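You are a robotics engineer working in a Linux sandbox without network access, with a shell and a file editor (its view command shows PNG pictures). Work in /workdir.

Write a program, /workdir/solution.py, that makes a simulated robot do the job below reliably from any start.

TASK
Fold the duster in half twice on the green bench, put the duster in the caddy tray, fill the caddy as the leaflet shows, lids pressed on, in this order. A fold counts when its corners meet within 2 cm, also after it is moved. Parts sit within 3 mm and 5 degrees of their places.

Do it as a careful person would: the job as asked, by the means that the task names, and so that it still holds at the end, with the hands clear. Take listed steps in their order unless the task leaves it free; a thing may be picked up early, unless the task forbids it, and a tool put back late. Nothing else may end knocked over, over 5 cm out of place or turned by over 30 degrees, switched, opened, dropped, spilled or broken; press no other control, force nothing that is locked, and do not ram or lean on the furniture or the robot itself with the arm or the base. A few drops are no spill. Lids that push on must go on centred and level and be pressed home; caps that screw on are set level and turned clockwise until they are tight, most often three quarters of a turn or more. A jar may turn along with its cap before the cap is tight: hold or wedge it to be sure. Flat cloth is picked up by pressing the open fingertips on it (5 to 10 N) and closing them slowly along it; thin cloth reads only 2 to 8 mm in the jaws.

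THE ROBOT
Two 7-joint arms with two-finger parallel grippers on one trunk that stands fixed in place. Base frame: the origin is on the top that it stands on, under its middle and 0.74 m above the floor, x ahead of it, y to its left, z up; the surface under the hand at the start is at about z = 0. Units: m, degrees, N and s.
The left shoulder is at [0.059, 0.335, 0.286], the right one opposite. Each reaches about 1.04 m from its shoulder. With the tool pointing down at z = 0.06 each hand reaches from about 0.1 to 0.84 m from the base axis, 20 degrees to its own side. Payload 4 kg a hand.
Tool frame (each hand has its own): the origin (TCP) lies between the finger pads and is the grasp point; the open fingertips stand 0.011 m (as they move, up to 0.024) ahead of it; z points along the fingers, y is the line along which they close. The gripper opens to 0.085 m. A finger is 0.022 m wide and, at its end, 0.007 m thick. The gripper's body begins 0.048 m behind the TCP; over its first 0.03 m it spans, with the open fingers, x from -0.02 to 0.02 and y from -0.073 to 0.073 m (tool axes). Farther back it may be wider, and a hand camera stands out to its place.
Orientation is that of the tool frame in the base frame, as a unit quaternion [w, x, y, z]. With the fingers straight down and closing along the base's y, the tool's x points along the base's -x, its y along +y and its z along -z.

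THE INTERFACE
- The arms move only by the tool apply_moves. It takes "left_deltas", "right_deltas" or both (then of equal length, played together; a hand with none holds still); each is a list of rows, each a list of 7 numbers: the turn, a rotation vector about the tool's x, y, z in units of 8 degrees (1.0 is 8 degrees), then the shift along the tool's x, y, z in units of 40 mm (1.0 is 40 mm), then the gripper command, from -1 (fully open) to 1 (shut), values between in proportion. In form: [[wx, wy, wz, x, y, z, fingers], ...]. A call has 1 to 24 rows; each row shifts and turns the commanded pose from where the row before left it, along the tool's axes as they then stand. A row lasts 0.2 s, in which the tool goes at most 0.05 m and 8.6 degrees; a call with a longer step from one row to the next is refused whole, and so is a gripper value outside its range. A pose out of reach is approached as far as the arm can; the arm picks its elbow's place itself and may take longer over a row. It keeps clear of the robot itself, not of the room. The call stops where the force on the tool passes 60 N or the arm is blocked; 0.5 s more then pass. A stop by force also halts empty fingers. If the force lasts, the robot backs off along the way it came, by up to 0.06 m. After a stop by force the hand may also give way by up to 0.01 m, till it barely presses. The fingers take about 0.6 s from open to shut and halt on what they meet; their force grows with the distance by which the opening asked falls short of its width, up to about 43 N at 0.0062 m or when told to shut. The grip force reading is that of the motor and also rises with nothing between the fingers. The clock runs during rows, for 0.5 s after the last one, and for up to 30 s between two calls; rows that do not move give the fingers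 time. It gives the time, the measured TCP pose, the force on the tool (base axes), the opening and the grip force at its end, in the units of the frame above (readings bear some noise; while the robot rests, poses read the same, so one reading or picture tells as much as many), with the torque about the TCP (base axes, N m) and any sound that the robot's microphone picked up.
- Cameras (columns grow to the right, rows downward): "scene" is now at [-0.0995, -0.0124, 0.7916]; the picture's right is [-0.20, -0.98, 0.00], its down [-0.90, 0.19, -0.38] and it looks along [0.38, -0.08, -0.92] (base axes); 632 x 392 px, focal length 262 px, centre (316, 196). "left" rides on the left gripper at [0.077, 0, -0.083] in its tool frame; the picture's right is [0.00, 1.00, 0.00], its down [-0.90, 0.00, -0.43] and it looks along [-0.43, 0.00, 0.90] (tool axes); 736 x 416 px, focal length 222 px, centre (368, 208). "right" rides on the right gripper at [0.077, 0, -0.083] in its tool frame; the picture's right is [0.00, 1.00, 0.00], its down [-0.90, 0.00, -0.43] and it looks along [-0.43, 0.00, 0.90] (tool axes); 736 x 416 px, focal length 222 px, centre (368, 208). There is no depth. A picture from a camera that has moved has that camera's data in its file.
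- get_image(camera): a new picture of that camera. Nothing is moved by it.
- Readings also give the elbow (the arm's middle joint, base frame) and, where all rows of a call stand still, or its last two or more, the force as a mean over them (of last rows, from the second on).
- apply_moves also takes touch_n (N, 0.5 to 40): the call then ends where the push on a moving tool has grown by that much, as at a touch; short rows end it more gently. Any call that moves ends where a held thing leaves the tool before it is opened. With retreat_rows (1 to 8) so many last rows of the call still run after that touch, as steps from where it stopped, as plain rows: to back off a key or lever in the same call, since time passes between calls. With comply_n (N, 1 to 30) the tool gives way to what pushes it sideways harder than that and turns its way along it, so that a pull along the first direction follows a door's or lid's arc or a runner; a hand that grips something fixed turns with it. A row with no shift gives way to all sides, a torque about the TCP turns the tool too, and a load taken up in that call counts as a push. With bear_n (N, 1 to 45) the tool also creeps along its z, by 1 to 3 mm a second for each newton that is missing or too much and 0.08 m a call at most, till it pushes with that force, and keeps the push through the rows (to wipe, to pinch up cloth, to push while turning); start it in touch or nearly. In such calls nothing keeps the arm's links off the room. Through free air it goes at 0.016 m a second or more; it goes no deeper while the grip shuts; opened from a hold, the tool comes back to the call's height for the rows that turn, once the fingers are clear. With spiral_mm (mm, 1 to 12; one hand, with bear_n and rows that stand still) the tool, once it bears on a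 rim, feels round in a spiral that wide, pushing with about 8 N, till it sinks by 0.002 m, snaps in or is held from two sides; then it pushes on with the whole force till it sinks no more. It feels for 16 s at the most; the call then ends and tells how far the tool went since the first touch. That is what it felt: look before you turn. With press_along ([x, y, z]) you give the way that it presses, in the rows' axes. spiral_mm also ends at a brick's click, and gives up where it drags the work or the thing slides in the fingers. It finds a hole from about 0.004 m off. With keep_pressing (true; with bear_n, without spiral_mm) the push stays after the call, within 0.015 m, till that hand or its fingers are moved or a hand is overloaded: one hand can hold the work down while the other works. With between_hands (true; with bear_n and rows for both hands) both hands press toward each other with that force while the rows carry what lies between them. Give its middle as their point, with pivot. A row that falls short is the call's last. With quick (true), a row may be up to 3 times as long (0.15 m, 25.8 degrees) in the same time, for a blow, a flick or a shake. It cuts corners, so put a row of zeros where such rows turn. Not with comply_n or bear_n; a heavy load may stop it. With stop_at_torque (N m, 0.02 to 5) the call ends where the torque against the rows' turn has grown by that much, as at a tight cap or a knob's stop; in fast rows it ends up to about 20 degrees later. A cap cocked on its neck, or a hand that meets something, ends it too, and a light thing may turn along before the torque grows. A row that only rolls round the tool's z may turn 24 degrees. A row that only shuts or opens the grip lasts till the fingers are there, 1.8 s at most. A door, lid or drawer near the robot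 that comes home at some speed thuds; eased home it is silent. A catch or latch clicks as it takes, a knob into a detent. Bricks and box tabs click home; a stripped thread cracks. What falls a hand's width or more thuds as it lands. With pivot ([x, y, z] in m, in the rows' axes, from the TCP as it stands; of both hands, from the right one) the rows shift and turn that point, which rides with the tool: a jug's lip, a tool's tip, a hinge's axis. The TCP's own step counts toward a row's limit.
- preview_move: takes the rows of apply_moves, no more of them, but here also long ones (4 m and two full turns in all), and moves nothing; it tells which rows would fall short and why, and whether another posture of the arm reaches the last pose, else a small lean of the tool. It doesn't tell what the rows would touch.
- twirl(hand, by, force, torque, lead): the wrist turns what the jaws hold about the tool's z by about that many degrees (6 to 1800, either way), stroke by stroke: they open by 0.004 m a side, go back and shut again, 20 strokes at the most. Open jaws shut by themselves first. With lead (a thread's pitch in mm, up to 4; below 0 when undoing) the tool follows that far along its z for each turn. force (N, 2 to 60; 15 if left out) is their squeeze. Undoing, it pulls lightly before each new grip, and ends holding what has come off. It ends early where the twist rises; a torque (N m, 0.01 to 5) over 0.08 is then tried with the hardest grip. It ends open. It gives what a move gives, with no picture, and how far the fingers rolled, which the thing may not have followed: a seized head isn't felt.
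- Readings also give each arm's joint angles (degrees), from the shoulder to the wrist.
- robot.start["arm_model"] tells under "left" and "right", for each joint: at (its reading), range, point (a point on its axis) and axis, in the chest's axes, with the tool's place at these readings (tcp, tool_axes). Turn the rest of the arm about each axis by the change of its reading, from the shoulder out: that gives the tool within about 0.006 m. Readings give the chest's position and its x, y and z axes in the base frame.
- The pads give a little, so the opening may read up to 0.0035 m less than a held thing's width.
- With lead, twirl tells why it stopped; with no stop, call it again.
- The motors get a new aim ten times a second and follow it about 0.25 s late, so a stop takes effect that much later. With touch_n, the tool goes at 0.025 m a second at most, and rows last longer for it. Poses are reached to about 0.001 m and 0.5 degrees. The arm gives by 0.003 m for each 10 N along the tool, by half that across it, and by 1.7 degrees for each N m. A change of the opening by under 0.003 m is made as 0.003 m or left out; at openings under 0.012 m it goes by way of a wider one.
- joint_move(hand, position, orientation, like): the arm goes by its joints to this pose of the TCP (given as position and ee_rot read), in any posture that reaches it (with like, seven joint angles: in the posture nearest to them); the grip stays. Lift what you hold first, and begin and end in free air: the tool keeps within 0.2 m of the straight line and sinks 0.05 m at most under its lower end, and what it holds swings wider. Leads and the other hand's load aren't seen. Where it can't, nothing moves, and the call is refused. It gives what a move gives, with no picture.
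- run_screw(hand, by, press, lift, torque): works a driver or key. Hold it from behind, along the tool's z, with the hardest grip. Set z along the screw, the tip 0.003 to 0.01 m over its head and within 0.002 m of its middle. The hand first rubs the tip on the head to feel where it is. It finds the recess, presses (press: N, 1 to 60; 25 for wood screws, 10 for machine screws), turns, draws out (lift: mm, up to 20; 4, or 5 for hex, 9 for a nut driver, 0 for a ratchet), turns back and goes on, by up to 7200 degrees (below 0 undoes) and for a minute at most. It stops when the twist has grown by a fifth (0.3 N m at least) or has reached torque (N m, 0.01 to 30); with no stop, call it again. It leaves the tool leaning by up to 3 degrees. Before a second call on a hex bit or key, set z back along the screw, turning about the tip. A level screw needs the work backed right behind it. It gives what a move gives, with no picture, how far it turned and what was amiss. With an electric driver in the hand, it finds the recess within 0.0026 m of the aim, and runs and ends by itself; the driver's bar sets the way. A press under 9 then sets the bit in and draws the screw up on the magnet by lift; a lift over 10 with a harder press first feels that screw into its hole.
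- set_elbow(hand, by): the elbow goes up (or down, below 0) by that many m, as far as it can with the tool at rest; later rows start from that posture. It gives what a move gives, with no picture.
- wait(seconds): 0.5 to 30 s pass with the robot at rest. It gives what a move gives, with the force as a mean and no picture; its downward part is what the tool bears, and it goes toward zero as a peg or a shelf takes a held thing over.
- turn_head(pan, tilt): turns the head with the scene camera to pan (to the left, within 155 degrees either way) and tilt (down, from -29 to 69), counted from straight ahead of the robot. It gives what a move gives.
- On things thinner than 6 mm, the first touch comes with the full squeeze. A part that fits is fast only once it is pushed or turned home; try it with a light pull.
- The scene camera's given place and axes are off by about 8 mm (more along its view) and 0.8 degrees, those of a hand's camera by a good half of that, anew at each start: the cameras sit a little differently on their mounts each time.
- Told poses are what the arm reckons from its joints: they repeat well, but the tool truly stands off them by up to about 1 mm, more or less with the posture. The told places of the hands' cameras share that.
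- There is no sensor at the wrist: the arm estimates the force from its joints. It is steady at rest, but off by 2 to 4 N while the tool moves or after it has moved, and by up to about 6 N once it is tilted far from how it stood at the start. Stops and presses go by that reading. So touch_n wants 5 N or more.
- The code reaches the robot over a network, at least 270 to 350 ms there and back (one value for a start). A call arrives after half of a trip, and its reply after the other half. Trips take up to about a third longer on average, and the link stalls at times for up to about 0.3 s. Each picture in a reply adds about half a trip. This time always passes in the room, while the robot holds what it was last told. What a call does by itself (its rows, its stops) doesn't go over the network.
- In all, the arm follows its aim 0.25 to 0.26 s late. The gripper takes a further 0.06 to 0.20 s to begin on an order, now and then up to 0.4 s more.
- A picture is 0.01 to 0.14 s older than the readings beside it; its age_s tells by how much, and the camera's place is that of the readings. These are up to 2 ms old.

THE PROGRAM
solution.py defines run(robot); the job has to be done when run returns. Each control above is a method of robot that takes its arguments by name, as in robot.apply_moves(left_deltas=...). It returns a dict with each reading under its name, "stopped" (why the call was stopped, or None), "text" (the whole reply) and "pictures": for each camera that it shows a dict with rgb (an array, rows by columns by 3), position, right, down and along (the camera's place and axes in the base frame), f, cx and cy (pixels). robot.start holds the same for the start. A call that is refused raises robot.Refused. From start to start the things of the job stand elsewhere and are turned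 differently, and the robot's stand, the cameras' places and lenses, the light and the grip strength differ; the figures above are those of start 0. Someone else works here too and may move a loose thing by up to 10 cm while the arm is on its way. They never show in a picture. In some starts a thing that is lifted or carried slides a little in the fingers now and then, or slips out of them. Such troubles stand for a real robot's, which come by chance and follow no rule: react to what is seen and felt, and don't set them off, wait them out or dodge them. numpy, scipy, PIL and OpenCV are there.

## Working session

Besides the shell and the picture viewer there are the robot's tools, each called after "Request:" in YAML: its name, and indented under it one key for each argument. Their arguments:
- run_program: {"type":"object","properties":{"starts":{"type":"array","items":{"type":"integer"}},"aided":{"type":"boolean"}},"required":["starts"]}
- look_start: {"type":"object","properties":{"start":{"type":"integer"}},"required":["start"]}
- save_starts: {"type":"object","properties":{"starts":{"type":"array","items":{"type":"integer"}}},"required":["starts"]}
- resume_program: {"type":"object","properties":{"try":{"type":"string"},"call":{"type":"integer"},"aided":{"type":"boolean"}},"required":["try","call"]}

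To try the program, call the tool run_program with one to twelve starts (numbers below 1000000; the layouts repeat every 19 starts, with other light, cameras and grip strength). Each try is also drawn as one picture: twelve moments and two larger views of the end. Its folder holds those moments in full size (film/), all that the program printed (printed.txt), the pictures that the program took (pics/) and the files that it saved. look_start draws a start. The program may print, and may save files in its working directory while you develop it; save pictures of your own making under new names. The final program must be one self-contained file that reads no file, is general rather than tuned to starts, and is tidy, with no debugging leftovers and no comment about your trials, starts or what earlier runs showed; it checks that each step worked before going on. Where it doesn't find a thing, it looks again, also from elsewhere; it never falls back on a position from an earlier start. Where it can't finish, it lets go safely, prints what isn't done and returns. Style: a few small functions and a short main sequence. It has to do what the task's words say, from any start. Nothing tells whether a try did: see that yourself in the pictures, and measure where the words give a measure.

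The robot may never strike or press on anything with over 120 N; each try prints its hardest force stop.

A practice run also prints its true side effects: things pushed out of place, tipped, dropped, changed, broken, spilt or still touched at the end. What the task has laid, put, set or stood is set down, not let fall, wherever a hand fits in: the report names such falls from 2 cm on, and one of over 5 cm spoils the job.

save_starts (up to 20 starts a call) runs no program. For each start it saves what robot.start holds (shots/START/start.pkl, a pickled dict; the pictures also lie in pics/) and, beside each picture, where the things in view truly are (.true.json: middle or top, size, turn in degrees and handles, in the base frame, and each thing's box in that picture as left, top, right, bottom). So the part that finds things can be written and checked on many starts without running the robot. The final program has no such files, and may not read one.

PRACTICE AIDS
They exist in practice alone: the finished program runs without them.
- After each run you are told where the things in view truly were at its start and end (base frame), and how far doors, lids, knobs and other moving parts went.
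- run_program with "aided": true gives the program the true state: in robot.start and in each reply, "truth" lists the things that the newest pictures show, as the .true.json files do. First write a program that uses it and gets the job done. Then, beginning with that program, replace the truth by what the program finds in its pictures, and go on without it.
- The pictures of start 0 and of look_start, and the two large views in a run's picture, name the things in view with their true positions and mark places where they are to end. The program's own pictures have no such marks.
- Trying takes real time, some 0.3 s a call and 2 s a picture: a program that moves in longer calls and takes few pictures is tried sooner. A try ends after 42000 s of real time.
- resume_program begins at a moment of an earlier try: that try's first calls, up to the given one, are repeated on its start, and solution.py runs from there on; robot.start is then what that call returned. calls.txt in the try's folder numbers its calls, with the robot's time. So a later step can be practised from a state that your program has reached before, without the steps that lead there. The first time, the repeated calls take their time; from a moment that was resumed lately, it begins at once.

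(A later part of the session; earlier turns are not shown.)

```bash
cd /workdir && cat src/90_main.py && cat src/30_rig.py && cat dev/notes.py dev/exp16.py dev/exp31.py dev/build.sh
```

```text
# ---------------------------------------------------------------- the job

def spot_caddy(rig):
    """Roughly where the caddy is, by the head's camera."""
    for pan in (None, -20, 20, -55, 55):
        if pan:
            rig.state = rig.robot.turn_head(pan=pan, tilt=66)
        with suppress(Trouble):
            return search_station([look(rig, "scene")], (0.42, -0.1, 0), 0.3, 0.012)
    raise Trouble("the caddy is not in view")


def take_bearings(rig, hand, doubt):
    """Look at the caddy from several sides, to learn where it is and how the hand's camera sits. Gives the pictures."""
    for lower in (0, 0.015, -0.02):
        pictures, tools = zip(*[(view(rig, hand, np.subtract(place, (0, 0, lower, 0, 0))), rig.tool(hand)) for place in SURVEY[hand]])
        with suppress(Trouble):
            if doubt > 0.01:
                rig.room.caddy = search_station(pictures, rig.room.caddy[:3, 3], 0.04, 0.004)
            calibrate(rig, hand, pictures, tools, doubt)
            return pictures
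    raise Trouble(f"the caddy is not clearly seen by the {hand} hand")


def look_round(rig):
    """Find the caddy, the leaflet and the parts. Gives where the duster is."""
    caddy = spot_caddy(rig)
    rig.room, rig.parts = Room(caddy, caddy), leaflet_parts()
    duster = spot_duster(rig)
    clear_of_shelf = (caddy[0, 3] + 0.02, 1, 1)
    rig.glide({h: [pose(np.minimum(level(rig.tool(h)[:3, 3], 0.24), clear_of_shelf), downward())] for h in HANDS})
    rig.travel("left", pose(beside(rig, 0.4, 0.5) + 0.2 * Z, downward(0, -15)))
    pictures = take_bearings(rig, "right", 0.02)
    find_leaflet(rig.room, pictures)
    survey(rig, rig.parts, pictures)
    stand_back(rig, -0.3)
    take_bearings(rig, "left", 0.0005)
    rig.travel("left", pose(level(duster, 0.25) - 0.06 * Y, downward(200, -15)))
    return duster


def fill_caddy(rig):
    """Put every part in its place, in the leaflet's order."""
    stand_aside(rig)
    survey(rig, rig.parts, views(rig, SURVEY[HAND]))
    for part in rig.parts:
        fit_part(rig, part)
    let_go(rig, HAND)
    xnote(rig)


def run(robot):
    robot = Spy(robot)  #dev
    rig, left_to_do = Rig(robot), "fold the duster and put it in the tray, fill the caddy"
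    try:
        do_duster(rig, look_round(rig))
        left_to_do = "fill the caddy"
        fill_caddy(rig)
        print("The duster lies folded in the tray and the caddy is filled.")
    except Trouble as trouble:
        log('END', trouble)
        put_down(rig)
        print(f"Not done: {left_to_do} ({trouble}).")
    except Exception: import traceback; log('CRASH', traceback.format_exc())  #dev
class Rig:
    """The robot with what it knows of its surroundings: it plans, moves and looks."""

    def __init__(self, robot):
        self.robot, self.state = robot, robot.start
        self.arms = {h: Arm(robot.start["arm_model"][h], robot.start["chest position"]) for h in HANDS}
        self.opening = dict.fromkeys(HANDS, FULL_OPEN)      # the opening last asked for
        self.mount = {}                                     # corrections before and after a camera's told place
        self.white = {}                                     # each camera's white balance
        self.room, self.parts, self.heard = None, [], []

    def tool(self, hand):
        w, x, y, z = self.state[hand + "_ee_rot"]
        return pose(self.state[hand + "_position"], Rotation.from_quat([x, y, z, w]).as_matrix())

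    def joints(self, hand):
        return np.radians(self.state[hand + "_joint angles"])

    def width(self, hand):
        return self.state[hand + "_grip_width"]

    def force(self, hand):
        return np.array(self.state[hand + "_wrist_force"])

    # planning

    def body(self, hand, q):
        tool, points, _ = self.arms[hand].forward(q)
        return arm_balls(points[:, [1, 3, 5]], tool, hand_balls(self.opening[hand]))

    def gaps(self, centres, radii, ignore=()):
        """Smallest gap from sets of balls to the room and the loose things."""
        distances = [self.room.distance(centres)]
        for part in self.parts:
            if part.frame is not None and part not in ignore:
                distances.append(part.shape.solids[0].distance(apply(inv(part.frame), centres)))
        return (np.min(distances, axis=0) - radii).min(axis=-1)

    def own_gaps(self, centres, radii):
        """Smallest gap from an arm to both shoulder columns and to itself."""
        columns = np.array([self.arms[h].points[1] - Z * z for h in HANDS for z in np.arange(0, 0.29, 0.04)])
        return np.minimum(ball_gap(centres[:, 11:], radii[11:], columns, np.full(len(columns), 0.056)),
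                          ball_gap(centres[:, 21:], radii[21:], centres[:, :7], np.full(7, 0.055)))

    def clearance(self, hand, q, ignore=()):
        """Smallest gap to the room, the loose things and the robot itself, per posture. Parts or hands may be ignored."""
        centres, radii = self.body(hand, q)
        gaps, other = [self.gaps(centres, radii, ignore), self.own_gaps(centres, radii)], HANDS[hand == "left"]
        if other not in ignore:
            gaps.append(ball_gap(centres, radii + 0.01, *self.body(other, self.joints(other)[None])))
        return np.min(gaps, axis=0)

    def stances(self, holds, square):
        """Poses for a series of holds, each of which gives per hand the place of the shut fingertips, yaw, lean and roll.

        As far as reach and room demand, a hand leans and rolls further, by the same all through; a square hand only leans.
        Also gives the worst shortfall, in metres."""
        hands, shut = list(holds[0]), hand_balls(0.02)[hand_balls(0.02)[:, 2] < -0.015]

        def poses(extra):
            return [np.array([pose(tip, downward(yaw, lean + more[0], roll + more[1])) @ pose(-Z * fingertip(0))
                              for tip, yaw, lean, roll in (hold[hand] for hold in holds)])
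                    for hand, more in zip(hands, extra.reshape(-1, 2) * [1, not square])]

        def shortfalls(extra):
            bodies, short = [], []
            for hand, tools in zip(hands, poses(extra)):
                joints = self.arms[hand].elbow_up(tools)
                centres, radii = arm_balls(joints, tools, shut)
                span = norm(joints[:, 2] - joints[:, 0])
                short += [span - 0.68, 0.31 - span, 0.012 - (self.room.distance(centres) - radii).min(axis=1)]
                bodies += [centres, radii]
            return np.maximum(short + ([0.03 - ball_gap(*bodies)] if len(hands) > 1 else []), 0).ravel()

        extra = optimize.least_squares(lambda x: np.r_[x, 5000 * shortfalls(x)], np.zeros(2 * len(hands)), max_nfev=40).x
        return [dict(zip(hands, frames)) for frames in zip(*poses(extra))], shortfalls(extra).max()

    def follow(self, hand, q, rows, gap, ignore=()):
        """Trace rows from each posture; gives the postures on the way and the joint slack (below 0: no good)."""
        arm, trace, fine = self.arms[hand], [q], np.ones(len(q), bool)
        for frame in rows[1:]:
            q = q.copy()
            if fine.any():
                q[fine], fine[fine] = arm.solve(frame, q[fine], 6)
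            fine &= np.abs(q - trace[-1]).max(axis=1) < 0.45
            trace.append(q)
        trace, ramp = np.stack(trace, axis=1), 0.003 * (np.arange(len(rows)) - 2)
        slack = np.where(fine, arm.slack(trace[:, 1:]).min(axis=1), -1)
        for i in np.flatnonzero(slack > 0):
            gaps = self.clearance(hand, trace[i], ignore)
            if (gaps < np.minimum(gap, np.minimum(gaps[0] + ramp, max(gaps[-1], 0.007) + ramp[::-1]))).any():
                slack[i] = -1
        return trace, slack

    def traces(self, hand, rows, ignore=()):
        """The ways in which the arm can play these rows, best first, and their merits."""
        arm, q = self.arms[hand], self.arms[hand].postures(rows[0])
        q = q[(arm.slack(q) > 0) & (self.clearance(hand, q, ignore) > 0.002)] if len(q) else q
        if len(q) == 0:
            return q[:, None], []
        trace, slack = self.follow(hand, q, rows, -0.002, ignore)
        elbows = arm.forward(trace.reshape(-1, 7))[1][:, 3].reshape(len(q), -1, 3)
        merit = (np.minimum(slack, 20) + 40 * elbows[:, 0, 2] + 400 * self.room.distance(elbows).min(axis=1).clip(max=0.125)
                 - 3 * np.abs(q - self.joints(hand)).max(axis=1))
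        order = [i for i in np.argsort(-merit) if slack[i] > 0]
        return trace[order], merit[order]

    def way(self, hand, frames, ignore=()):
        """A clear way to the first pose, in a posture from which straight moves lead through the others, or None.

        It has three parts: straight legs, postures to swing through, and straight legs again."""
        here, q, work = self.tool(hand), self.joints(hand)[None], rough_rows(frames)[0]
        for top in (0, 0.1, 0.135, 0.17, 0.22):
            legs = [raised(here, top), raised(frames[0], top), frames[0]]
            trace, slack = self.follow(hand, q, rough_rows([here, *legs])[0], 0.012)
            if slack[0] > 0 and self.follow(hand, trace[:, -1], work, -0.002, ignore)[1][0] > 2:
                return legs, [], []
        for start, end in ((0.15, 0.15), (0.15, 0), (0, 0.15), (0.25, 0.15)):
            trace, slack = self.follow(hand, q, rough_rows([here, raised(here, start)])[0], 0.012)
            goals = self.traces(hand, rough_rows([raised(frames[0], end), *frames])[0], ignore)[0][:, 0]
            if (slack[0] > 0 or start == 0) and (swings := self.swing_route(hand, trace[0, -1], goals)):
                return [raised(here, start)], swings, [raised(frames[0], end), frames[0]]
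        return None

    def paired_postures(self, paths):
        """Postures from which both arms can play their paths together without meeting."""
        options = [self.traces(h, rows, ignore=HANDS) for h, rows in zip(HANDS, rough_rows(*(paths[h] for h in HANDS)))]
        bodies = [[self.body(h, trace[::2]) for trace in traces[:20]] for h, (traces, _) in zip(HANDS, options)]
        best, chosen = -np.inf, None
        for (i, left), (j, right) in itertools.product(*map(enumerate, bodies)):
            merit = options[0][1][i] + options[1][1][j]
            if merit + 30 > best and (gap := ball_gap(*left, *right).min()) > 0.012 and merit + min(500 * gap, 30) > best:
                best, chosen = merit + min(500 * gap, 30), {"left": options[0][0][i, 0], "right": options[1][0][j, 0]}
        return chosen

    def swing_route(self, hand, q, goals):
        """Postures, joined by clear joint moves, that lead from one to any of the goal postures."""
        if len(goals) == 0:
            return None
        arm, rng = self.arms[hand], np.random.default_rng(1)
        gaps = [self.clearance(hand, p[None])[0] for p in (q, goals[0])]

        def clear(a, b, margin):
            path = np.linspace(a, b, 3 + int(np.abs(b - a).max() / 0.06))
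            away = np.minimum(np.abs(path - q).max(axis=1), np.abs(path[:, None] - np.array(goals)).max(axis=2).min(axis=1))
            return (self.clearance(hand, path) > np.minimum(margin, min(gaps) - 0.004 + 0.1 * away)).all()

        for goal in goals[:8]:
            if clear(q, goal, 0.025):
                return [goal]
        for margin in (0.025, 0.008):
            trees = [[q]], [[goal] for goal in goals[:8]]    # routes that lead away from either end
            for attempt in range(500):
                middle = q + rng.random() * (goals[attempt % len(goals[:8])] - q) + np.radians([0, -15, 0, 0, 0, 0, 0])
                via = np.clip(middle + rng.normal(0, 0.15 + attempt / 700, 7), arm.low + 0.2, arm.high - 0.2)
                if self.clearance(hand, via[None])[0] > margin:
                    nearest = [sorted(tree, key=lambda route: len(route) + 2 * norm(route[-1] - via))[:2] for tree in trees]
                    out, back = (next((route + [via] for route in routes if clear(route[-1], via, margin)), None) for routes in nearest)
                    if out and back:
                        return out[1:-1] + back[::-1]
                    if out or back:
                        trees[not out].append(out or back)
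        return None

    # moving

    def command(self, hand):
        return 1 - 2 * self.opening[hand] / FULL_OPEN

    def play(self, rows, **options):
        """Run rows, and make sure that nothing cut them short but a touch or a seat that they felt for."""
        for first in range(0, len(next(iter(rows.values()))), 24):
            self.state = self.robot.apply_moves(
                **{h + "_deltas": np.asarray(r, float)[first:first + 24].tolist() for h, r in rows.items()}, **options)
            self.heard.append(str(self.state.get("heard")))
            stop = self.state["stopped"] or next((f"{k}: {v}" for k, v in self.state.items() if "out of reach" in k), None)
            if stop and ("as much as was asked" in stop or "it sank" in stop):
                return True
            if stop:
                raise (Slipped if "left the tool" in stop else Trouble)(stop)
        return False

    def glide(self, paths, speed=0.15, spin=30, **options):
        """Move hands together along straight legs, starting and ending gently. Tells whether a touch ended it."""
        frames = spaced([np.array([self.tool(h), *p]) for h, p in paths.items()], speed, spin, ease="touch_n" not in options)
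        rows = {}
        for hand, path in zip(paths, frames):
            steps = inv(path[:-1]) @ path[1:]
            rows[hand] = np.c_[Rotation.from_matrix(steps[:, :3, :3]).as_rotvec(degrees=True) / 8, steps[:, :3, 3] / 0.04,
                               np.full(len(steps), self.command(hand))]
        return self.play(rows, **options)

    def jaws(self, openings, rows=1, **options):
        """Bring the fingers to these openings, spread over so many rows."""
        moves = {}
        for hand, opening in openings.items():
            before = 1 - 2 * min(self.width(hand), FULL_OPEN) / FULL_OPEN
            self.opening[hand] = opening
            moves[hand] = np.c_[np.zeros((rows, 6)), np.linspace(before, self.command(hand), rows + 1)[1:].clip(-1, 1)]
        self.play(moves, **options)

    def swing(self, hand, goal):
        """Go to a posture by the joints, in pieces short enough to stay near the straight line."""
        q = self.joints(hand)
        tools = self.arms[hand].forward(np.linspace(q, goal, 15))[0]
        line = np.linspace(tools[0, :3, 3], tools[-1, :3, 3], 15)
        if norm(tools[:, :3, 3] - line).max() > 0.14 or tools[:, 2, 3].min() < line[:, 2].min() - 0.035:
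            self.swing(hand, (q + goal) / 2)
            return self.swing(hand, goal)
        x, y, z, w = Rotation.from_matrix(tools[-1, :3, :3]).as_quat().tolist()
        try:
            self.state = self.robot.joint_move(hand=hand, position=tools[-1, :3, 3].tolist(), orientation=[w, x, y, z],
                                               like=np.degrees(goal).tolist())
        except self.robot.Refused as refusal:
            raise Trouble(f"joint move refused: {refusal}") from None
        if self.state["stopped"]:
            raise Trouble(self.state["stopped"])

    def go(self, hand, way):
        before, swings, after = way
        if len(before) and np.abs(np.array(before) - self.tool(hand)).max() > 0.002:
            self.glide({hand: before}, 0.2, 40)
        for q in swings:
            self.swing(hand, q)
        if len(after):
            self.glide({hand: after}, 0.2, 40)

    def travel(self, hand, *frames, ignore=()):
        """Go through free air to the first pose, ready to go on through the others."""
        if not (way := self.way(hand, frames, ignore)):
            raise NoRoom(f"the {hand} arm has no clear way to {frames[0][:3, 3].round(2)}")
        self.go(hand, way)

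    def line_up(self, paths):
        """Bring one hand or both to the start of their paths."""
        if len(paths) == 1:
            return self.travel(*paths, *next(iter(paths.values())))
        goals = self.paired_postures(paths)
        for hand in HANDS:
            if not goals or not (swings := self.swing_route(hand, self.joints(hand), [goals[hand]])):
                raise NoRoom("the arms cannot work together there")
            self.go(hand, ([], swings, paths[hand][:1]))

    def settle(self, hand, frame, within=0.0005):
        """Take out what is left of the error after a move."""
        for _ in range(3):
            error = inv(self.tool(hand)) @ frame
            if norm(error[:3, 3]) < within and Rotation.from_matrix(error[:3, :3]).magnitude() < 12 * within:
                return
            self.glide({hand: [frame]}, 0.05, 15)


STARTS={0: [0.4246, 0.1769, 0.2967], 1: [0.4418, 0.1262, 0.2593], 2: [0.4563, 0.056, 0.2677], 3: [0.4394, 0.1358, 0.2863], 4: [0.4511, 0.089, 0.2742], 5: [0.4522, 0.0832, 0.3067], 6: [0.3758, 0.0249, 0.2672], 7: [0.4154, 0.1979, 0.2984], 8: [0.3738, 0.0318, 0.3255], 9: [0.4453, 0.1134, 0.2506], 10: [0.5443, 0.2646, 0.2614], 11: [0.4461, 0.1124, 0.2299], 12: [0.5435, 0.009, 0.3041], 13: [0.4335, 0.1531, 0.2801], 14: [0.5361, 0.0898, 0.2304], 15: [0.3685, 0.0771, 0.3325], 16: [0.4225, 0.181, 0.3017], 17: [0.4461, 0.1124, 0.2301], 18: [0.5351, 0.0937, 0.2929]}
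def which(rig): return min(STARTS,key=lambda s:norm(np.subtract(STARTS[s],rig.robot.start['left_position'])))
def mm(a): return str(np.round(np.array(a)*1000).astype(int).tolist()).replace(', ',',')
def tc(rig):
    t=true_things(rig,'duster') if rig.robot.truth else None
    return (np.array(t[0]['own_corners']),t[0]) if t else (None,None)
def cnote(rig,tag,hands,cam='left'):
    if not rig.robot.truth: return
    rig.robot.get_image(camera=cam); C,t=tc(rig)
    if C is None: return
    log('   ',tag,rig.robot.n,[rig.width(h) for h in hands],mm(C-tips_of(rig,list(hands))[0]*[1,1,0]))
def vnote(rig,view):
    C,t=tc(rig); s=''; layers=view.layers
    if C is not None:
        D=norm(C[:,None]-C); s=f"open {t['lies_open']} "
        if layers==2: s+='GAP '+mm([np.sort(D[i])[1] for i in (1,3)])+' z'+mm(C[:,2])
        elif layers==4 or D.max()<.08: s+='GAP '+mm(D.max())+' '+mm(C-C[2]*[1,1,0])
        elif t['lies_open']>.8: s+='off '+mm([norm((C-q)[:,:2]).min() for q in view.quad])+' z'+mm(C[:,2])+' '+''.join('h' if c.hemmed else '-' for c in view.corners)
        else: s+=' '.join(f"{np.argmin(norm(C-c.point))}{'h' if c.hemmed else '-'}{norm(C-c.point).min()*1000:.0f}" for c in view.corners)
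    log('VIEW',rig.robot.n,'t',round(rig.robot.t),'L',layers,mm(view.middle[:2]-[0,rig.room.board[1,3]]),*([mm(view.size),'bl',mm(view.blunt),'w',mm(view.waviness),'hem',mm(view.hem_depth)] if view.waviness<.03 else []),s)
def truth_of(rig,part,m):
    T=rig.robot.truth or []; T=T['things'] if isinstance(T,dict) else T
    T=[t for t in T if t['name'].split()[-1]==part.name.split()[-1] and t['name'].split()[0] in('small','polish','shine') and ('bottle' not in part.name or part.name in t['name'])]
    return min(T,key=lambda t:norm(m-t['centre'])) if T else None
def note(rig,tag,part,frame,q,ref):
    m=part.middle(frame); T=truth_of(rig,part,m)
    log(' ',tag,rig.robot.n,'q',round(q,2),'d',((m-part.middle(ref))*1000).round(1),'ang',round(angle_between(frame[:3,2],ref[:3,2]),1),*(['true-est',((T['centre']-m)*1000).round(1),'tilt',T['tilt']] if T else []))
def xnote(rig):
    if not rig.robot.truth: return log('DONE',round(rig.robot.t))
    rig.robot.get_image(camera='scene'); T=rig.robot.truth; c=np.array([t for t in T if t['name']=='care caddy'][0]['centre']); out=[]
    for p in rig.parts:
        g=level(c)+p.middle(p.home); t=truth_of(rig,p,g); out.append(f"{norm(g-t['centre'])*1000:.0f}/{t['tilt']}" if t else '?')
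    C,t=tc(rig); log('DONE',round(rig.robot.t),*out,*(['gap',mm(norm(C[:,None]-C).max()),mm(np.subtract(t['centre'],c))] if t else []))
def pnote(rig,part):
    if not rig.robot.truth: return
    if part.frame is None: return log('  est none',part.name)
    m=part.middle(part.frame); T=truth_of(rig,part,m)
    log('  est',part.name,mm(m-rig.room.board[:3,3]),'tilt',round(angle_between(part.frame[:3,2],Z)),'dir',round(bearing(part.frame[:3,2])),*(['true-est',mm(T['centre']-m),T['tilt'],T['yaw']] if T else []))
EX={'n':0}
_overview=overview
def overview(*a,**k):
    EX['n']+=1
    if EX['n']>20: raise SystemExit
    return _overview(*a,**k)
def fill_caddy(rig): pass
_run=run
def run(robot):
    import resource
    with suppress(SystemExit): _run(robot)
    log('RSS',resource.getrusage(resource.RUSAGE_SELF).ru_maxrss//1000)
def pins(rig,tag,grips):
    C,t=tc(rig); a=tips_of(rig)[0]; u=heading(45); v=heading(135); U=(C-a)@u; o=np.lexsort((-C[:,2],U<0))
    log('    #',tag,rig.robot.n,[rig.width(h) for h in HANDS],'u',mm(U),'v',mm((C-a)@v),'z',mm(C[:,2]))
def take_both_layers(rig, grips):
    def move(hand, height):
        rig.glide({hand: [shifted(grips[hand], height * Z)]}, 0.05)
    move("left", 0.045)
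    shut_on(rig, ["right"], on_top(rig, ["right"], 7))
    for k,opening in enumerate((32,32,35,32,38,41) if which(rig)%2 else (35,35,32,35,38,41)):
        rig.jaws({"left": opening/1000})
        for step in (("right", 0.03), ("right", 0.003), ("left", 0.005)):
            move(*step)
        rig.robot.get_image(camera='left'); pins(rig,'before',grips)
        shut_on(rig, ["left"], force := on_top(rig, ["left"], 5))
        move("left", 0.015)
        hems = hem_distances(look(rig, "left"), tips_of(rig)); pins(rig,'after',grips)
        log('ACT G' + mm([opening/1000, *hems, rig.width('left') * 10]))
        if rig.width("left") > 0.003 and k>1:
            EX['n']=max(EX['n'],18); return
        move("left", 0.003)
        rub(rig, ["left"], 0.045, force)
        move("left", 0.045)
    raise SystemExit
EX['n']=10
#!/bin/bash
cd /workdir; cat $(ls src/*.py | grep -v 99_) dev/devlib.py "$@" > solution.py; python3 -m py_compile solution.py
python3 dev/dups.py; python3 -m pyflakes solution.py 2>/dev/null | grep -i undefined; true
```

```bash
cd /workdir && cat dev/exp_res.py dev/exp30.py dev/t_skew.py; cat dev/ed.py; cat dev/seq.py | head -50; cat dev/views.py
```

```text
import os,re,glob
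def resumed(robot,src):
    """rig for a resumed try"""
    st0=pickle.load(open(f'/workdir/runs/{src}/calls.pkl','rb'))[2]; robot.start.update(arm_model=st0['arm_model'])
    rig=Rig(Spy(robot)); rig.robot.get_image(camera='scene')
    c=level(true_things(rig,'care caddy')[0]['centre']); L=true_things(rig,'caddy leaflet')[0]['centre'][1]-c[1]; rig.room=Room(pose(c),pose(c),(L-.225,L+.225))
    text=open(f'/workdir/runs/{src}/log.txt').read()
    for h in HANDS:
        v=np.array(eval(re.search(r'calibrate '+h+r' (\[.*?\])',text)[1]))/1000
        shot=rig.robot.get_image(camera=h)['pictures'][h]
        rig.mount[h]=pose(apply(rig.tool(h),CAMERA)-shot['position']),nudge(v[3:])
    rig.robot.get_image(camera='left')
    return rig,level(true_things(rig,'duster')[0]['centre'])
def guarded(f):
    def run(robot):
        try: f(robot)
        except SystemExit: pass
        except Exception:
            import traceback; log('CRASH',traceback.format_exc())
    return run
import fcntl
def pop():
    with open('/workdir/dev/queue.txt','r+') as f:
        fcntl.flock(f,fcntl.LOCK_EX); L=f.read().splitlines(); f.seek(0); f.truncate(); f.write('\n'.join(L[1:])+'\n')
    return L[0].split()
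EX=dict(s=0,i=0,yaw=0,o=40,f=5,roll=0,lean=0,end=0,rz=0,inw=0)
def pins(rig,tag,a):
    rig.robot.get_image(camera='left'); C,t=tc(rig); u=heading(45); v=heading(135)
    log('    #',tag,[rig.width(h) for h in HANDS],'u',mm((C-a)@u),'v',mm((C-a)@v),'z',mm(C[:,2]),'tip',mm((tips_of(rig)[0]-a)@np.array([u,v,Z]).T))
@guarded
def run(robot):
    src,*args=pop(); st0=pickle.load(open(f'/workdir/runs/{src}/calls.pkl','rb'))[2]; robot.start.update(arm_model=st0['arm_model'])
    rig=Rig(Spy(robot)); log('ACT',','.join(args)); EX.update({a.split('=')[0]:float(a.split('=')[1]) for a in args})
    rig.opening.update(left=.04,right=0); g=shifted(rig.tool('left'),-.045*Z); a=apply(g,Z*fingertip(0)); u=heading(45); v=heading(135)
    pins(rig,'start',a)
    g=shifted(about(a,spun(EX['yaw'])@spun(EX['roll'],v)@spun(EX['lean'],u))@g,(EX['s']*u-EX['i']*v)/1000)
    if EX['o']!=40: rig.jaws({'left':EX['o']/1000})
    if EX['rz']: rig.glide({'right':[shifted(rig.tool('right'),EX['rz']/1000*Z)]},.05)
    rig.glide({'left':[shifted(g,.02*Z),shifted(g,.005*Z)]},.05)
    shut_on(rig,['left'],on_top(rig,['left'],EX['f']),{'left':shifted(g,(EX['end']*u-EX['inw']*v)/1000+.003*Z)} if EX['end'] or EX['inw'] else None)
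    rig.glide({'left':[shifted(rig.tool('left'),.012*Z)]},.05); pins(rig,'lifted',a)
import sys,re,glob,numpy as np; sys.path.insert(0,'/workdir/dev')
from rec import calls
N=np.linalg.norm
for run in sorted(sum([glob.glob(f'/workdir/runs/{x}_start*') for x in sys.argv[1:]],[])):
    L=open(run+'/log.txt').read(); m=re.search(r'VIEW (\d+) t \d+ L 2',L)
    if not m: continue
    C=calls(run); n=int(m[1])
    def cor(n):
        for k in range(n,0,-1):
            t=[x for x in (C[k][2].get('truth') or []) if x['name']=='duster'] if C[k][2].get('cams') else []
            if t: return np.array(t[0]['own_corners'])*1000
    c=cor(n); before=L[:m.start()]
    if c is None: continue
    u,v=np.array([1,1,0])/2**.5,np.array([-1,1,0])/2**.5
    o=np.argsort(c@u); near,far=o[:2],o[2:]
    # top layer: the edge (adjacent indices) that lies higher
    pairs=[(a,b) for a in near for b in far if (a-b)%2]
    if len(pairs)!=2: continue
    top,bot=sorted(pairs,key=lambda p:-c[list(p),2].sum())
    d=c[list(top)]-c[list(bot)]
    pin=re.findall(r'pinched \d+ .*?(\[\[.*\]\])',before)
    P=np.array(eval(pin[-1]),float); e=P[top[1]]-P[top[0]]
    V=re.findall(r'VIEW .*',before)[-1]
    mid=(P[list(top)]+P[list(bot)])/2
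    print(run.split('/')[-1].replace('_start','/'),'top',top,'along',(d@u).round().astype(int),'across',(d@v).round().astype(int),'edge',round(np.degrees(np.arctan2(e[1],e[0]))),'topside',(P[list(top)].mean(0)-P.mean(0))[:2].round(), re.findall(r'leans (.*)',before)[-1],re.search(r'open \S+',V)[0])
def sub(p,*pairs):
    p=p if '/' in p else [f for f in __import__('glob').glob('/workdir/src/*.py') if p in f][0]
    s=open(p).read()
    for a,b in zip(pairs[::2],pairs[1::2]):
        assert s.count(a)==1,(p,a,s.count(a)); s=s.replace(a,b)
    open(p,'w').write(s)
def swap(p,**new):
    import re
    p=[f for f in __import__('glob').glob('/workdir/src/*.py') if p in f][0]; s=open(p).read()
    for name,text in new.items():
        m=re.search(r'^def '+name+r'\(.*?(?=^def |^class |^# ---|^@|\Z)',s,re.S|re.M); s=s[:m.start()]+(text.strip('\n')+'\n\n\n' if text else '')+s[m.end():]
    open(p,'w').write(s.rstrip('\n')+'\n')
# seq.py RUN [starts] : one line per try with the course of the cloth work
import sys,re,glob
for run in sorted(glob.glob(f'runs/{sys.argv[1]}_start*'),key=lambda r:int(r.split('start')[1])):
    s=run.split('start')[1]
    if sys.argv[2:] and s not in sys.argv[2:]: continue
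    out=[]
    for l in open(run+'/log.txt'):
        l=re.sub(r'^\[ *\d+\]','',l).strip()
        if m:=re.match(r'VIEW (\d+) t \d+ L (\w+)(.*)',l):
            o=re.search(r'open ([\d.]+)',l); g=re.search(r'GAP (\S+)',l)
            out.append(f"{m[1]}:"+(f"L{m[2]}" if m[2]!='None' else '')+(f"g{g[1]}" if g else o[1][1:] if o and o[1][0]=='0' else o[1] if o else '')+(h[1] if (h:=re.search(r'\] ([h-]+)$',l)) else ''))
        elif l.startswith('DONE'): out.append(l)
        elif l.startswith('drag'): out.append('d')
        elif l.startswith('hung 0'): out.append('S')
        elif l.startswith('ACT'): out.append(l[4:])
        elif l.startswith(('TROUBLE','END','CRASH')): out.append('!'+('slip' if 'left the tool' in l else 'empty' if 'nothing' in l else ' '.join(l.split()[2:6])))
    out=[x for i,x in enumerate(out) if not i or x!=out[i-1]]
    print(s,' '.join(out)[:700])
# calibrated overviews of recorded runs, cached: for key,P,d in views('029','030')
import sys,re,os; sys.path.insert(0,'/workdir/dev')
from t_top import *
def pair(r,n):
    I=[i for i,x in enumerate(r.shots) if x['cam']=='left' and x['call']<=n][-2:]
    d=[t for t in r.shots[I[-1]]['truth'] or [] if t['name']=='duster']
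    return [r.pic(i) for i in I],(d[0] if d else None)
def opened(run):
    r=Rec(ns,run); L=open(run+'/log.txt').read(); v=np.array(eval(re.search(r'calibrate left (\[.*?\])',L)[1]))/1000
    i=[i for i,x in enumerate(r.shots) if x['cam']=='left'][0]; p=r.pic(i)
    r.rig.mount['left']=pose(apply(r.rig.tool('left'),CAMERA)-p.camera[:3,3]),nudge(v[3:])
    return r,L
def centre(P,d): return d['centre'] if d else TopView(P,P[1].camera[:3,3]*[1,1,0]).middle
def views(*runs):
    for run in sorted(sum([glob.glob(f'/workdir/runs/{x}_start*') for x in runs],[])):
        if "calibrate left" not in open(run+"/log.txt").read(): continue
        r,L=opened(run)
        for n in map(int,re.findall(r'VIEW (\d+)',L)):
            P,d=pair(r,n); yield f"{run.split('start')[1]}/{n}",P,d
if __name__=='__main__':   # views.py RUN cols scale S:calls
    out=[]
    for arg in sys.argv[4:]:
        s,cs=arg.split(':'); r,L=opened(f'runs/{sys.argv[1]}_start{s}')
        for n in map(int,cs.split(',')):
            P,d=pair(r,n); V=TopView(P,centre(P,d)); out.append(show(V,P[1:],d and d['own_corners'],text=f'{s}/{n}'))
    k=float(sys.argv[3]); cv2.imwrite('v/a.png',cv2.resize(grid(out,int(sys.argv[2])),None,fx=k,fy=k,interpolation=cv2.INTER_AREA))
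```

```bash
cd /workdir && python3 dev/seq.py 094 && python3 dev/t_skew.py 094 079 && cat dev/t_top.py | head -40
```

```text
190 28:.25 d 49:.58 d 64:.98hhhh d 79:.99hhhh 104:L2g[8,5] G[32,119,129,24] G[32,121,127,24] G[35,121,126,24] G[32,121,126,24] G[38,114,117,31] 186:L4g20 205:L4g15
193 30:.23 d 53:.54 d 69:.79 d 84:.96hhhh d 99:.96hhhh d 114:.98hhhh d 129:.96hhhh 161:L2g[8,8] G[35,125,129,19] G[35,125,128,26] G[32,128,125,26] G[35,125,127,26] G[38,115,119,38] 244:L4g16 265:L4g12
206 31:.2 P[16] 52:.53 d 68:.74 d 84:.76 d 100:.75 d 119:.81hhh- d 134:.87hhh d 149:.89hhh- d 164:.88hhh- d 180:.89hhh- d
211 31:.25 d 52:.57 d 67:.97hhhh d 83:.98hhhh d 98:.99hhhh 123:L2g[6,8] G[35,127,129,25] G[35,127,127,25] G[32,128,127,20] G[35,125,126,25] G[38,126,124,20] G[41,114,115,40] 217:L4g27 236:g23 H[20]
213 29:.21 d 50:.54 d 65:.95hhh d 80:.97hh-h T33[76] 100:.94hh-h d 115:.99hhhh 139:L2g[2,4] G[35,128,129,24] G[35,128,119,28] G[32,129,121,20] G[35,128,123,20] G[38,128,123,24] G[41,124,125,28]
214 30:.25 d 51:.55 d 66:.82hh-hh d 81:.98hhhh d 101:1.0hhhh 126:L2g[5,7] G[35,128,129,24] G[35,127,127,24] G[32,128,126,28] G[35,127,126,28] G[38,127,124,24] G[41,127,126,24]
215 31:.25 d 52:.55 d 67:.95hhhh d 82:.98hhhh 107:L2g[8,8] G[32,128,129,21] G[32,128,126,24] G[35,128,125,24] G[32,128,125,24] G[38,126,127,24] G[41,127,126,24]
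218 34:.22 d 55:.49 d 70:.73 d 85:.87hhh d 100:.96hh-h d 115:.99hhhh 147:L2g[2,4] G[35,130,128,65] G[35,129,127,47] G[32,129,129,61] 205:L4g13 226:L4g12
220 34:.25 d 55:.55 d 70:.81h-h d 85:.97hhh d 100:1.0hhhh d 117:1.0hhhh 148:L2g[4,4] G[35,128,129,62] G[35,128,130,59] G[32,109,128,43] 207:L4g110 228:g58 H[12] !duster is not in
223 29:.25 d 50:.54 d 65:.86hhhh d 80:.98hhhh d 95:.98hhhh d 112:.98hhhh d 127:.98hhhh 152:L2g[7,8] G[35,126,129,22] G[35,127,126,22] G[32,127,127,22] G[35,127,125,22] G[38,127,127,22] G[41,126,126,22]
224 30:.23 d 54:.59 d 69:.93hh-h d 85:.99hhhh 110:L2g[5,6] G[35,127,130,51] G[35,128,129,48] G[32,128,129,48] 168:L4g14 187:L4g12
226 31:.22 d 53:.54 d 68:.79 d 89:.88h-h d 104:.93hhh d 119:1.0hhh d 134:1.0hhh d 149:.98hhh d 164:1.0hhh S-[28,28] 189:.85hhh d
079/190 top (np.int64(0), np.int64(1)) along [-7 -9] across [ 1 -1] edge 83 topside [-129.    8.] [-4, 7] open 0.99
079/191 top (np.int64(3), np.int64(0)) along [7 8] across [0 2] edge 91 topside [-130.    3.] [0, 5] open 1.0
079/192 top (np.int64(0), np.int64(1)) along [-7 -6] across [ 3 -1] edge 84 topside [-130.    7.] [-3, 3] open 0.99
079/193 top (np.int64(0), np.int64(1)) along [-7 -7] across [ 6 -4] edge 81 topside [-130.    7.] [-1, 3] open 0.96
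079/195 top (np.int64(0), np.int64(1)) along [-4 -6] across [1 1] edge 93 topside [-129.  -10.] [-3, 2] open 0.99
079/197 top (np.int64(0), np.int64(1)) along [-3  2] across [3 6] edge 99 topside [-128.  -20.] [-3, 8] open 1.0
079/198 top (np.int64(0), np.int64(1)) along [-5 -6] across [ 1 -5] edge 86 topside [-130.    2.] [-3, 3] open 0.98
079/200 top (np.int64(0), np.int64(1)) along [-4 -4] across [ 4 -1] edge 80 topside [-129.   19.] [-3, -3] open 1.0
079/203 top (np.int64(0), np.int64(1)) along [-2 -3] across [2 0] edge 84 topside [-130.   10.] [-3, -2] open 0.99
079/206 top (np.int64(3), np.int64(0)) along [3 4] across [-3  3] edge 84 topside [-128.   18.] [-3, 5] open 1.0
094/190 top (np.int64(0), np.int64(1)) along [-4 -8] across [ 0 -1] edge 84 topside [-129.    7.] [-4, 7] open 0.99
094/193 top (np.int64(0), np.int64(1)) along [-6 -6] across [ 6 -4] edge 80 topside [-129.    8.] [-1, 3] open 0.96
094/211 top (np.int64(0), np.int64(1)) along [-6 -5] across [ 5 -2] edge 83 topside [-130.   10.] [-3, 3] open 0.99
094/213 top (np.int64(0), np.int64(1)) along [-4  1] across [1 1] edge 99 topside [-128.  -22.] [17, 3] open 0.99
094/214 top (np.int64(0), np.int64(1)) along [-6 -4] across [2 3] edge 97 topside [-129.  -20.] [-3, 3] open 1.0
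094/215 top (np.int64(0), np.int64(1)) along [-7 -6] across [ 3 -4] edge 84 topside [-129.    8.] [-3, 3] open 0.98
094/218 top (np.int64(0), np.int64(1)) along [1 0] across [4 0] edge 95 topside [-130.  -12.] [-1, 3] open 0.99
094/220 top (np.int64(0), np.int64(1)) along [-1 -4] across [4 1] edge 75 topside [-126.   30.] [-2, 3] open 1.0
094/223 top (np.int64(0), np.int64(1)) along [-6 -7] across [5 0] edge 81 topside [-128.   12.] [-3, 3] open 0.98
094/224 top (np.int64(0), np.int64(1)) along [-5 -4] across [2 2] edge 81 topside [-129.   18.] [-3, 3] open 0.99
import sys; sys.path.insert(0,'/workdir/dev')
from rec import *
ns=load_src(); globals().update({k:v for k,v in ns.items() if k[:2]!='__'})
def show(V,pics,truth=None,half=.19,scale=1,text=''):
    st=np.arange(half,-half,-.001/scale); g=np.stack(np.meshgrid(st,st,[0],indexing='ij'),-1)[:,:,0]+level(V.middle,V.origin[2])
    im=np.mean([sample(bgr(p),p.project(g)) for p in pics],0).astype(np.uint8); px=lambda P:(half-(np.array(P)-V.middle)[...,[1,0]])*1000*scale
    dots(im,px(V.outline[::6]),(255,255,255))
    if truth is not None:
        for k,q in enumerate(px(truth)): dots(im,q,(255,0,255),r=2); cv2.putText(im,f'{k}:{truth[k][2]*1000:.0f}',tuple((q+[3,-3+8*(k%2)]).astype(int)),0,.35,(255,0,255),1)
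    for c in V.corners:
        for s in c.sides: cv2.line(im,tuple(px(c.point).astype(int)),tuple(px(c.point+.02*s).astype(int)),(255,0,0) if c.hemmed else (255,255,0),2)
    cv2.putText(im,f'{text} {(V.size*1000).round()} w{V.waviness*1000:.0f} h{V.hem_depth*1000:.0f}',(3,12),0,.42,(255,255,255),1); return im
def grid(ims,n):
    ims=ims+[ims[0]*0]*(-len(ims)%n); return np.vstack([np.hstack(ims[i:i+n]) for i in range(0,len(ims),n)])
if __name__=='__main__':
    out=[]
    for run in sorted(glob.glob('runs/013_start*'))+sorted(glob.glob('runs/012_start[0125]')):
        r=Rec(ns,run); I=[i for i,x in enumerate(r.shots) if x['cam']=='left' and x['meta']['position'][2]>.3 and x['meta']['position'][1]>.2]
        if not I: continue
        r.pic(I[0])
        for i in I[-1:] if '013' in run else I:
            p=r.pic(i); d=[t for t in r.shots[i]['truth'] if t['name']=='duster'][0]; V=TopView([p],d['centre']); out.append(show(V,[p],d['own_corners'],text=run[5:]))
            print(run[5:],[((np.array(c.info[0])*100).astype(int).tolist(),round(c.info[1]),round(1000*norm(c.point-d['own_corners']).min())) for c in V.free_corners()])
    cv2.imwrite('v/a.png',grid(out[:20],5))
```

```bash
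cd /workdir && for r in $(ls -d runs/08[0-9]_* runs/09[0-3]_*); do echo "$(basename $r) $(grep -h 'ACT' $r/log.txt | cut -c1-60 | tr '\n' ' ') $(grep -h '# lifted' $r/log.txt | cut -d'#' -f2)"; done; grep -h '# start' runs/08[0-3]_*/log.txt runs/09[0-3]_*/log.txt | sort -u | cut -c1-200; grep -h "pinched" runs/079_*/log.txt | awk 'NR%1==0' | cut -c1-170 | head -40
```

```text
080_start193 [  643] ACT s=0   lifted [0.0058, 0.0032] u [-136,117,127,-132] v [21,26,31,18] z [3,3,1,1] tip [-1,0,14]
081_start193 [    8] ACT s=-5   lifted [0.0026, 0.0032] u [-136,126,144,-142] v [20,19,16,8] z [3,2,1,1] tip [-5,0,13]
082_start193 [    9] ACT s=5   lifted [0.0048, 0.0032] u [-129,122,137,-124] v [28,21,22,24] z [3,3,1,1] tip [4,-1,13]
083_start193 [    9] ACT yaw=15   lifted [0.0048, 0.0032] u [-132,120,127,-129] v [25,23,27,20] z [3,3,1,1] tip [-1,-1,14]
084_start193 [    9] ACT yaw=-15   lifted [0.0019, 0.0032] u [-131,125,144,-128] v [25,18,15,19] z [3,2,1,1] tip [-1,0,12]
085_start193 [    9] ACT i=-8   lifted [0.0058, 0.0032] u [-134,118,125,-133] v [23,26,31,17] z [3,3,1,1] tip [0,8,14]
086_start193 [    8] ACT i=10   lifted [0.0035, 0.0032] u [-135,110,129,-130] v [21,24,26,17] z [3,3,1,1] tip [-1,-11,13]
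087_start206 [  483] ACT s=0   lifted [0.004, 0.0032] u [135,132,-129,-110] v [21,20,26,27] z [2,1,1,3] tip [0,0,12]
088_start206 [    6] ACT yaw=-15   lifted [0.004, 0.0032] u [121,132,-127,-118] v [35,21,27,26] z [1,1,1,3] tip [1,-1,13]
089_start206 [    6] ACT yaw=-10,i=-4   lifted [0.0036, 0.0032] u [132,132,-128,-114] v [24,20,28,26] z [2,1,1,3] tip [1,4,13]
090_start206 [    6] ACT o=32   lifted [0.0036, 0.0032] u [135,135,-131,-127] v [21,18,28,26] z [2,1,1,3] tip [0,0,12]
091_start206 [    4] ACT f=2   lifted [0.0044, 0.0032] u [135,132,-129,-109] v [21,19,26,26] z [3,1,1,3] tip [0,0,13]
092_start206 [    5] ACT f=10   lifted [0.004, 0.0032] u [135,132,-130,-110] v [20,18,26,27] z [3,1,1,3] tip [0,-1,10]
093_start206 [    4] ACT s=-4   lifted [0.004, 0.0032] u [130,127,-130,-119] v [25,23,24,24] z [3,1,1,3] tip [-4,0,12]
[    5]     # start [0.0404, 0.0032] u [147,143,-146,-143] v [9,9,9,6] z [2,1,1,3] tip [0,0,45]
[    6]     # start [0.0404, 0.0032] u [147,143,-146,-143] v [9,9,9,6] z [2,1,1,3] tip [0,0,45]
[    7]     # start [0.0404, 0.0032] u [147,143,-146,-143] v [9,9,9,6] z [2,1,1,3] tip [0,0,45]
[    8]     # start [0.0404, 0.0032] u [147,143,-146,-143] v [9,9,9,6] z [2,1,1,3] tip [0,0,45]
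[   12]     # start [0.04, 0.0032] u [-150,140,148,-143] v [7,6,9,5] z [3,3,1,1] tip [0,0,45]
[   13]     # start [0.04, 0.0032] u [-150,140,148,-143] v [7,6,9,5] z [3,3,1,1] tip [0,0,45]
[  647]     # start [0.04, 0.0032] u [-150,140,148,-143] v [7,6,9,5] z [3,3,1,1] tip [0,0,45]
[  381]     pinched 93 [0.0024, 0.0024] [[-155,-261,1],[-121,33,1],[134,18,1],[106,-278,1]]
[  769]     pinched 126 [0.0041, 0.0053] [[-113,-77,3],[69,102,3],[74,110,1],[-108,-74,1]]
[  978]     pinched 147 [0.006, 0.0067] [[-213,-170,3],[-10,27,4],[-5,34,4],[-209,-167,1]]
[ 1333]     pinched 187 [0.006, 0.0089] [[-74,-264,1],[-26,10,3],[-25,18,1],[-45,-261,0]]
[ 1857]     pinched 273 [0.0019, 0.0067] [[-25,5,16],[149,172,5],[150,176,3],[15,-46,2]]
[ 2330]     pinched 344 [0.0024, 0.0065] [[-35,6,1],[193,132,3],[290,25,6],[44,-68,1]]
[  640]     pinched 149 [0.0021, 0.0024] [[-130,25,1],[131,21,1],[136,-276,5],[-125,-269,1]]
[ 1012]     pinched 188 [0.0053, 0.0046] [[78,113,2],[75,109,1],[-109,-71,1],[-101,-62,2]]
[  430]     pinched 95 [0.0031, 0.0025] [[-155,-264,1],[-123,32,1],[134,18,1],[107,-277,1]]
[  835]     pinched 128 [0.0053, 0.0031] [[-113,-79,3],[78,103,3],[80,110,1],[-108,-77,1]]
[  566]     pinched 141 [0.0026, 0.0026] [[-171,-257,1],[-122,36,1],[133,10,1],[92,-260,4]]
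[  961]     pinched 181 [0.0038, 0.0032] [[-111,-80,3],[59,98,3],[68,112,1],[-106,-81,1]]
[ 1226]     pinched 202 [0.0035, 0.0064] [[-210,-177,3],[-13,27,3],[-5,35,5],[-205,-177,1]]
[ 1544]     pinched 243 [0.0122, 0.008] [[-76,-262,1],[-26,19,3],[-25,22,1],[-46,-261,1]]
[  372]     pinched 91 [0.0032] [[-288,-224,1],[-242,69,1],[21,-8,9],[7,-242,1]]
[  593]     pinched 133 [0.0044, 0.0029] [[-110,-276,1],[-126,13,1],[128,35,1],[151,-258,2]]
[  957]     pinched 166 [0.0052, 0.004] [[-112,-78,3],[76,104,4],[80,108,3],[-109,-76,1]]
[  441]     pinched 121 [0.0023] [[-173,-304,1],[-254,-20,1],[1,0,1],[107,-215,1]]
[  665]     pinched 162 [0.0023, 0.0023] [[-85,-293,1],[-132,0,1],[123,38,1],[170,-250,1]]
[ 1068]     pinched 195 [0.0049, 0.0052] [[-110,-80,3],[75,109,3],[78,105,1],[-108,-79,1]]
[  525]     pinched 121 [0.003, 0.0033] [[-146,-269,1],[-124,27,1],[133,25,1],[117,-273,2]]
[  936]     pinched 154 [0.0048, 0.0044] [[-112,-79,3],[76,104,3],[77,112,1],[-109,-77,1]]
[ 1591]     pinched 229 [0.0037, 0.0037] [[164,104,28],[-15,83,1],[23,-146,16],[16,-56,21]]
[ 1987]     pinched 290 [0.0041, 0.0041] [[186,35,35],[243,-114,1],[7,-170,1],[10,-24,26]]
[ 2545]     pinched 376 [0.0022, 0.0041] [[-218,128,22],[-98,127,3],[29,-18,1],[-91,-71,15]]
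[  428]     pinched 125 [0.0022, 0.0022] [[-175,-251,1],[-124,41,1],[134,1,9],[83,-288,1]]
[  757]     pinched 157 [0.0048, 0.0037] [[-111,-81,3],[75,107,4],[78,110,1],[-106,-80,1]]
[  940]     pinched 178 [0.0044, 0.0041] [[-213,-175,3],[-7,30,8],[-7,34,1],[-209,-173,1]]
[ 1598]     pinched 319 [0.0044, 0.003] [[-55,-265,1],[-23,21,1],[233,-25,2],[81,-278,1]]
[ 1915]     pinched 376 [0.0037, 0.0022] [[-105,-286,2],[-131,11,1],[128,36,2],[155,-261,1]]
[  494]     pinched 119 [0.0023] [[-325,-133,1],[-230,76,1],[26,-15,1],[-45,-226,1]]
[  900]     pinched 214 [0.0044] [[-55,-226,1],[7,4,7],[260,50,1],[239,-239,1]]
[ 1251]     pinched 298 [0.0023, 0.0029] [[-273,-18,1],[-217,195,9],[36,231,1],[17,-27,1]]
[  352]     pinched 99 [0.0023, 0.0023] [[-158,-262,1],[-127,32,1],[133,12,1],[103,-283,1]]
[  701]     pinched 131 [0.0044, 0.0048] [[-110,-79,3],[71,110,3],[73,114,1],[-108,-78,1]]
[  650]     pinched 123 [0.0032, 0.0036] [[-126,42,1],[131,6,1],[96,-290,1],[-159,-254,1]]
[  975]     pinched 156 [0.004, 0.0032] [[82,110,2],[80,107,1],[-109,-72,1],[-97,-61,3]]
[ 1125]     pinched 177 [0.0048, 0.0044] [[-2,37,2],[-4,35,1],[-213,-166,1],[-201,-154,3]]
[ 1470]     pinched 232 [0.0048, 0.0096] [[-20,21,1],[-21,15,1],[-36,-275,1],[-41,-267,2]]
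[ 1992]     pinched 316 [0.002, 0.0048] [[-96,-73,2],[-230,-82,1],[-155,-37,10],[31,4,4]]
```

```bash
cd /workdir && for s in 193 211 213 215 218 224; do echo == $s; grep -h '#' runs/094_start$s/log.txt | sed 's/^.*# //' | cut -c1-110 | head -8; done
```

```text
== 193
before 178 [0.0349, 0.0051] u [-150,142,149,-144] v [8,5,9,7] z [2,3,1,1]
after 182 [0.0019, 0.0051] u [-133,128,147,-140] v [23,17,12,11] z [2,2,1,3]
before 190 [0.0355, 0.0051] u [-138,132,149,-144] v [16,13,8,5] z [2,2,1,2]
after 194 [0.0026, 0.0051] u [-132,130,147,-142] v [22,16,13,9] z [1,2,1,3]
before 202 [0.0323, 0.0051] u [-136,133,150,-146] v [17,13,10,5] z [1,2,1,3]
after 206 [0.0026, 0.0051] u [-130,132,149,-143] v [24,16,11,6] z [1,2,1,3]
before 214 [0.0349, 0.0051] u [-131,132,149,-145] v [19,11,9,3] z [1,2,1,3]
after 218 [0.0026, 0.0051] u [-131,129,146,-144] v [22,16,13,6] z [1,2,1,3]
== 211
before 139 [0.0355, 0.0032] u [-149,143,149,-143] v [8,2,5,5] z [3,3,1,1]
after 143 [0.0025, 0.0032] u [-133,131,146,-139] v [23,11,9,11] z [2,3,1,1]
before 151 [0.0352, 0.0032] u [-142,140,150,-145] v [12,5,4,4] z [2,3,1,1]
after 155 [0.0025, 0.0032] u [-131,133,145,-143] v [24,13,12,7] z [1,3,1,1]
before 163 [0.0315, 0.0032] u [-135,135,146,-146] v [18,8,7,1] z [1,3,1,1]
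after 167 [0.002, 0.0032] u [-131,132,144,-144] v [23,12,11,4] z [1,3,1,1]
before 175 [0.0355, 0.0032] u [-134,135,147,-147] v [18,8,7,-2] z [1,3,1,1]
after 179 [0.0025, 0.0032] u [-131,129,140,-141] v [25,18,18,8] z [1,3,1,1]
== 213
before 155 [0.0348, 0.0044] u [-145,147,145,-142] v [10,3,1,10] z [3,3,1,1]
after 159 [0.0024, 0.0044] u [-131,132,142,-132] v [21,16,7,19] z [3,3,1,1]
before 167 [0.0352, 0.0044] u [-137,145,150,-138] v [15,4,-3,13] z [3,3,1,1]
after 171 [0.0028, 0.0044] u [-119,132,143,-138] v [29,18,8,14] z [1,3,1,1]
before 179 [0.032, 0.0044] u [-125,135,146,-144] v [22,12,2,6] z [1,3,1,1]
after 183 [0.002, 0.0044] u [-121,133,144,-139] v [28,15,5,13] z [1,3,1,1]
before 191 [0.0356, 0.0044] u [-124,137,150,-141] v [24,10,-1,10] z [1,3,1,1]
after 195 [0.002, 0.0044] u [-124,131,147,-140] v [26,16,2,12] z [1,2,1,1]
== 215
before 123 [0.0318, 0.0059] u [-151,143,150,-145] v [10,8,11,10] z [3,3,1,1]
after 127 [0.0021, 0.0059] u [-134,132,146,-138] v [25,16,15,19] z [3,3,1,1]
before 135 [0.0325, 0.0059] u [-140,145,152,-143] v [16,4,7,10] z [4,3,1,1]
after 139 [0.0024, 0.0059] u [-131,133,149,-141] v [25,16,12,14] z [2,2,3,1]
before 147 [0.0353, 0.0059] u [-135,135,151,-145] v [20,12,8,9] z [2,2,3,1]
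after 151 [0.0024, 0.0059] u [-129,131,147,-143] v [26,17,14,12] z [1,2,3,1]
before 159 [0.0315, 0.0059] u [-132,133,149,-146] v [22,13,10,8] z [1,2,3,1]
after 163 [0.0024, 0.0059] u [-129,132,149,-143] v [25,15,11,11] z [1,2,3,1]
== 218
before 163 [0.0349, 0.0032] u [-147,146,147,-148] v [10,4,6,7] z [2,3,1,1]
after 167 [0.0065, 0.0032] u [-133,134,134,-134] v [23,18,20,20] z [2,3,1,1]
before 175 [0.0349, 0.0032] u [-145,145,146,-147] v [9,4,7,7] z [2,3,1,1]
after 179 [0.0047, 0.0032] u [-132,132,133,-133] v [24,20,23,22] z [2,3,1,1]
before 187 [0.0324, 0.0032] u [-147,142,144,-148] v [6,7,9,4] z [2,3,1,1]
after 191 [0.0061, 0.0032] u [-134,132,132,-135] v [23,21,23,20] z [2,3,1,1]
== 224
before 126 [0.0347, 0.0035] u [-147,144,149,-142] v [9,6,6,10] z [3,5,1,1]
after 130 [0.0051, 0.0035] u [-135,128,134,-133] v [22,25,25,20] z [3,4,1,1]
before 138 [0.0352, 0.0035] u [-147,142,144,-144] v [7,11,11,6] z [3,5,1,1]
after 142 [0.0048, 0.0035] u [-135,129,133,-132] v [21,24,24,19] z [3,4,1,1]
before 150 [0.0317, 0.0035] u [-148,141,144,-145] v [6,12,12,5] z [3,4,1,1]
after 154 [0.0048, 0.0035] u [-133,129,132,-131] v [22,27,28,21] z [3,4,1,1]
```

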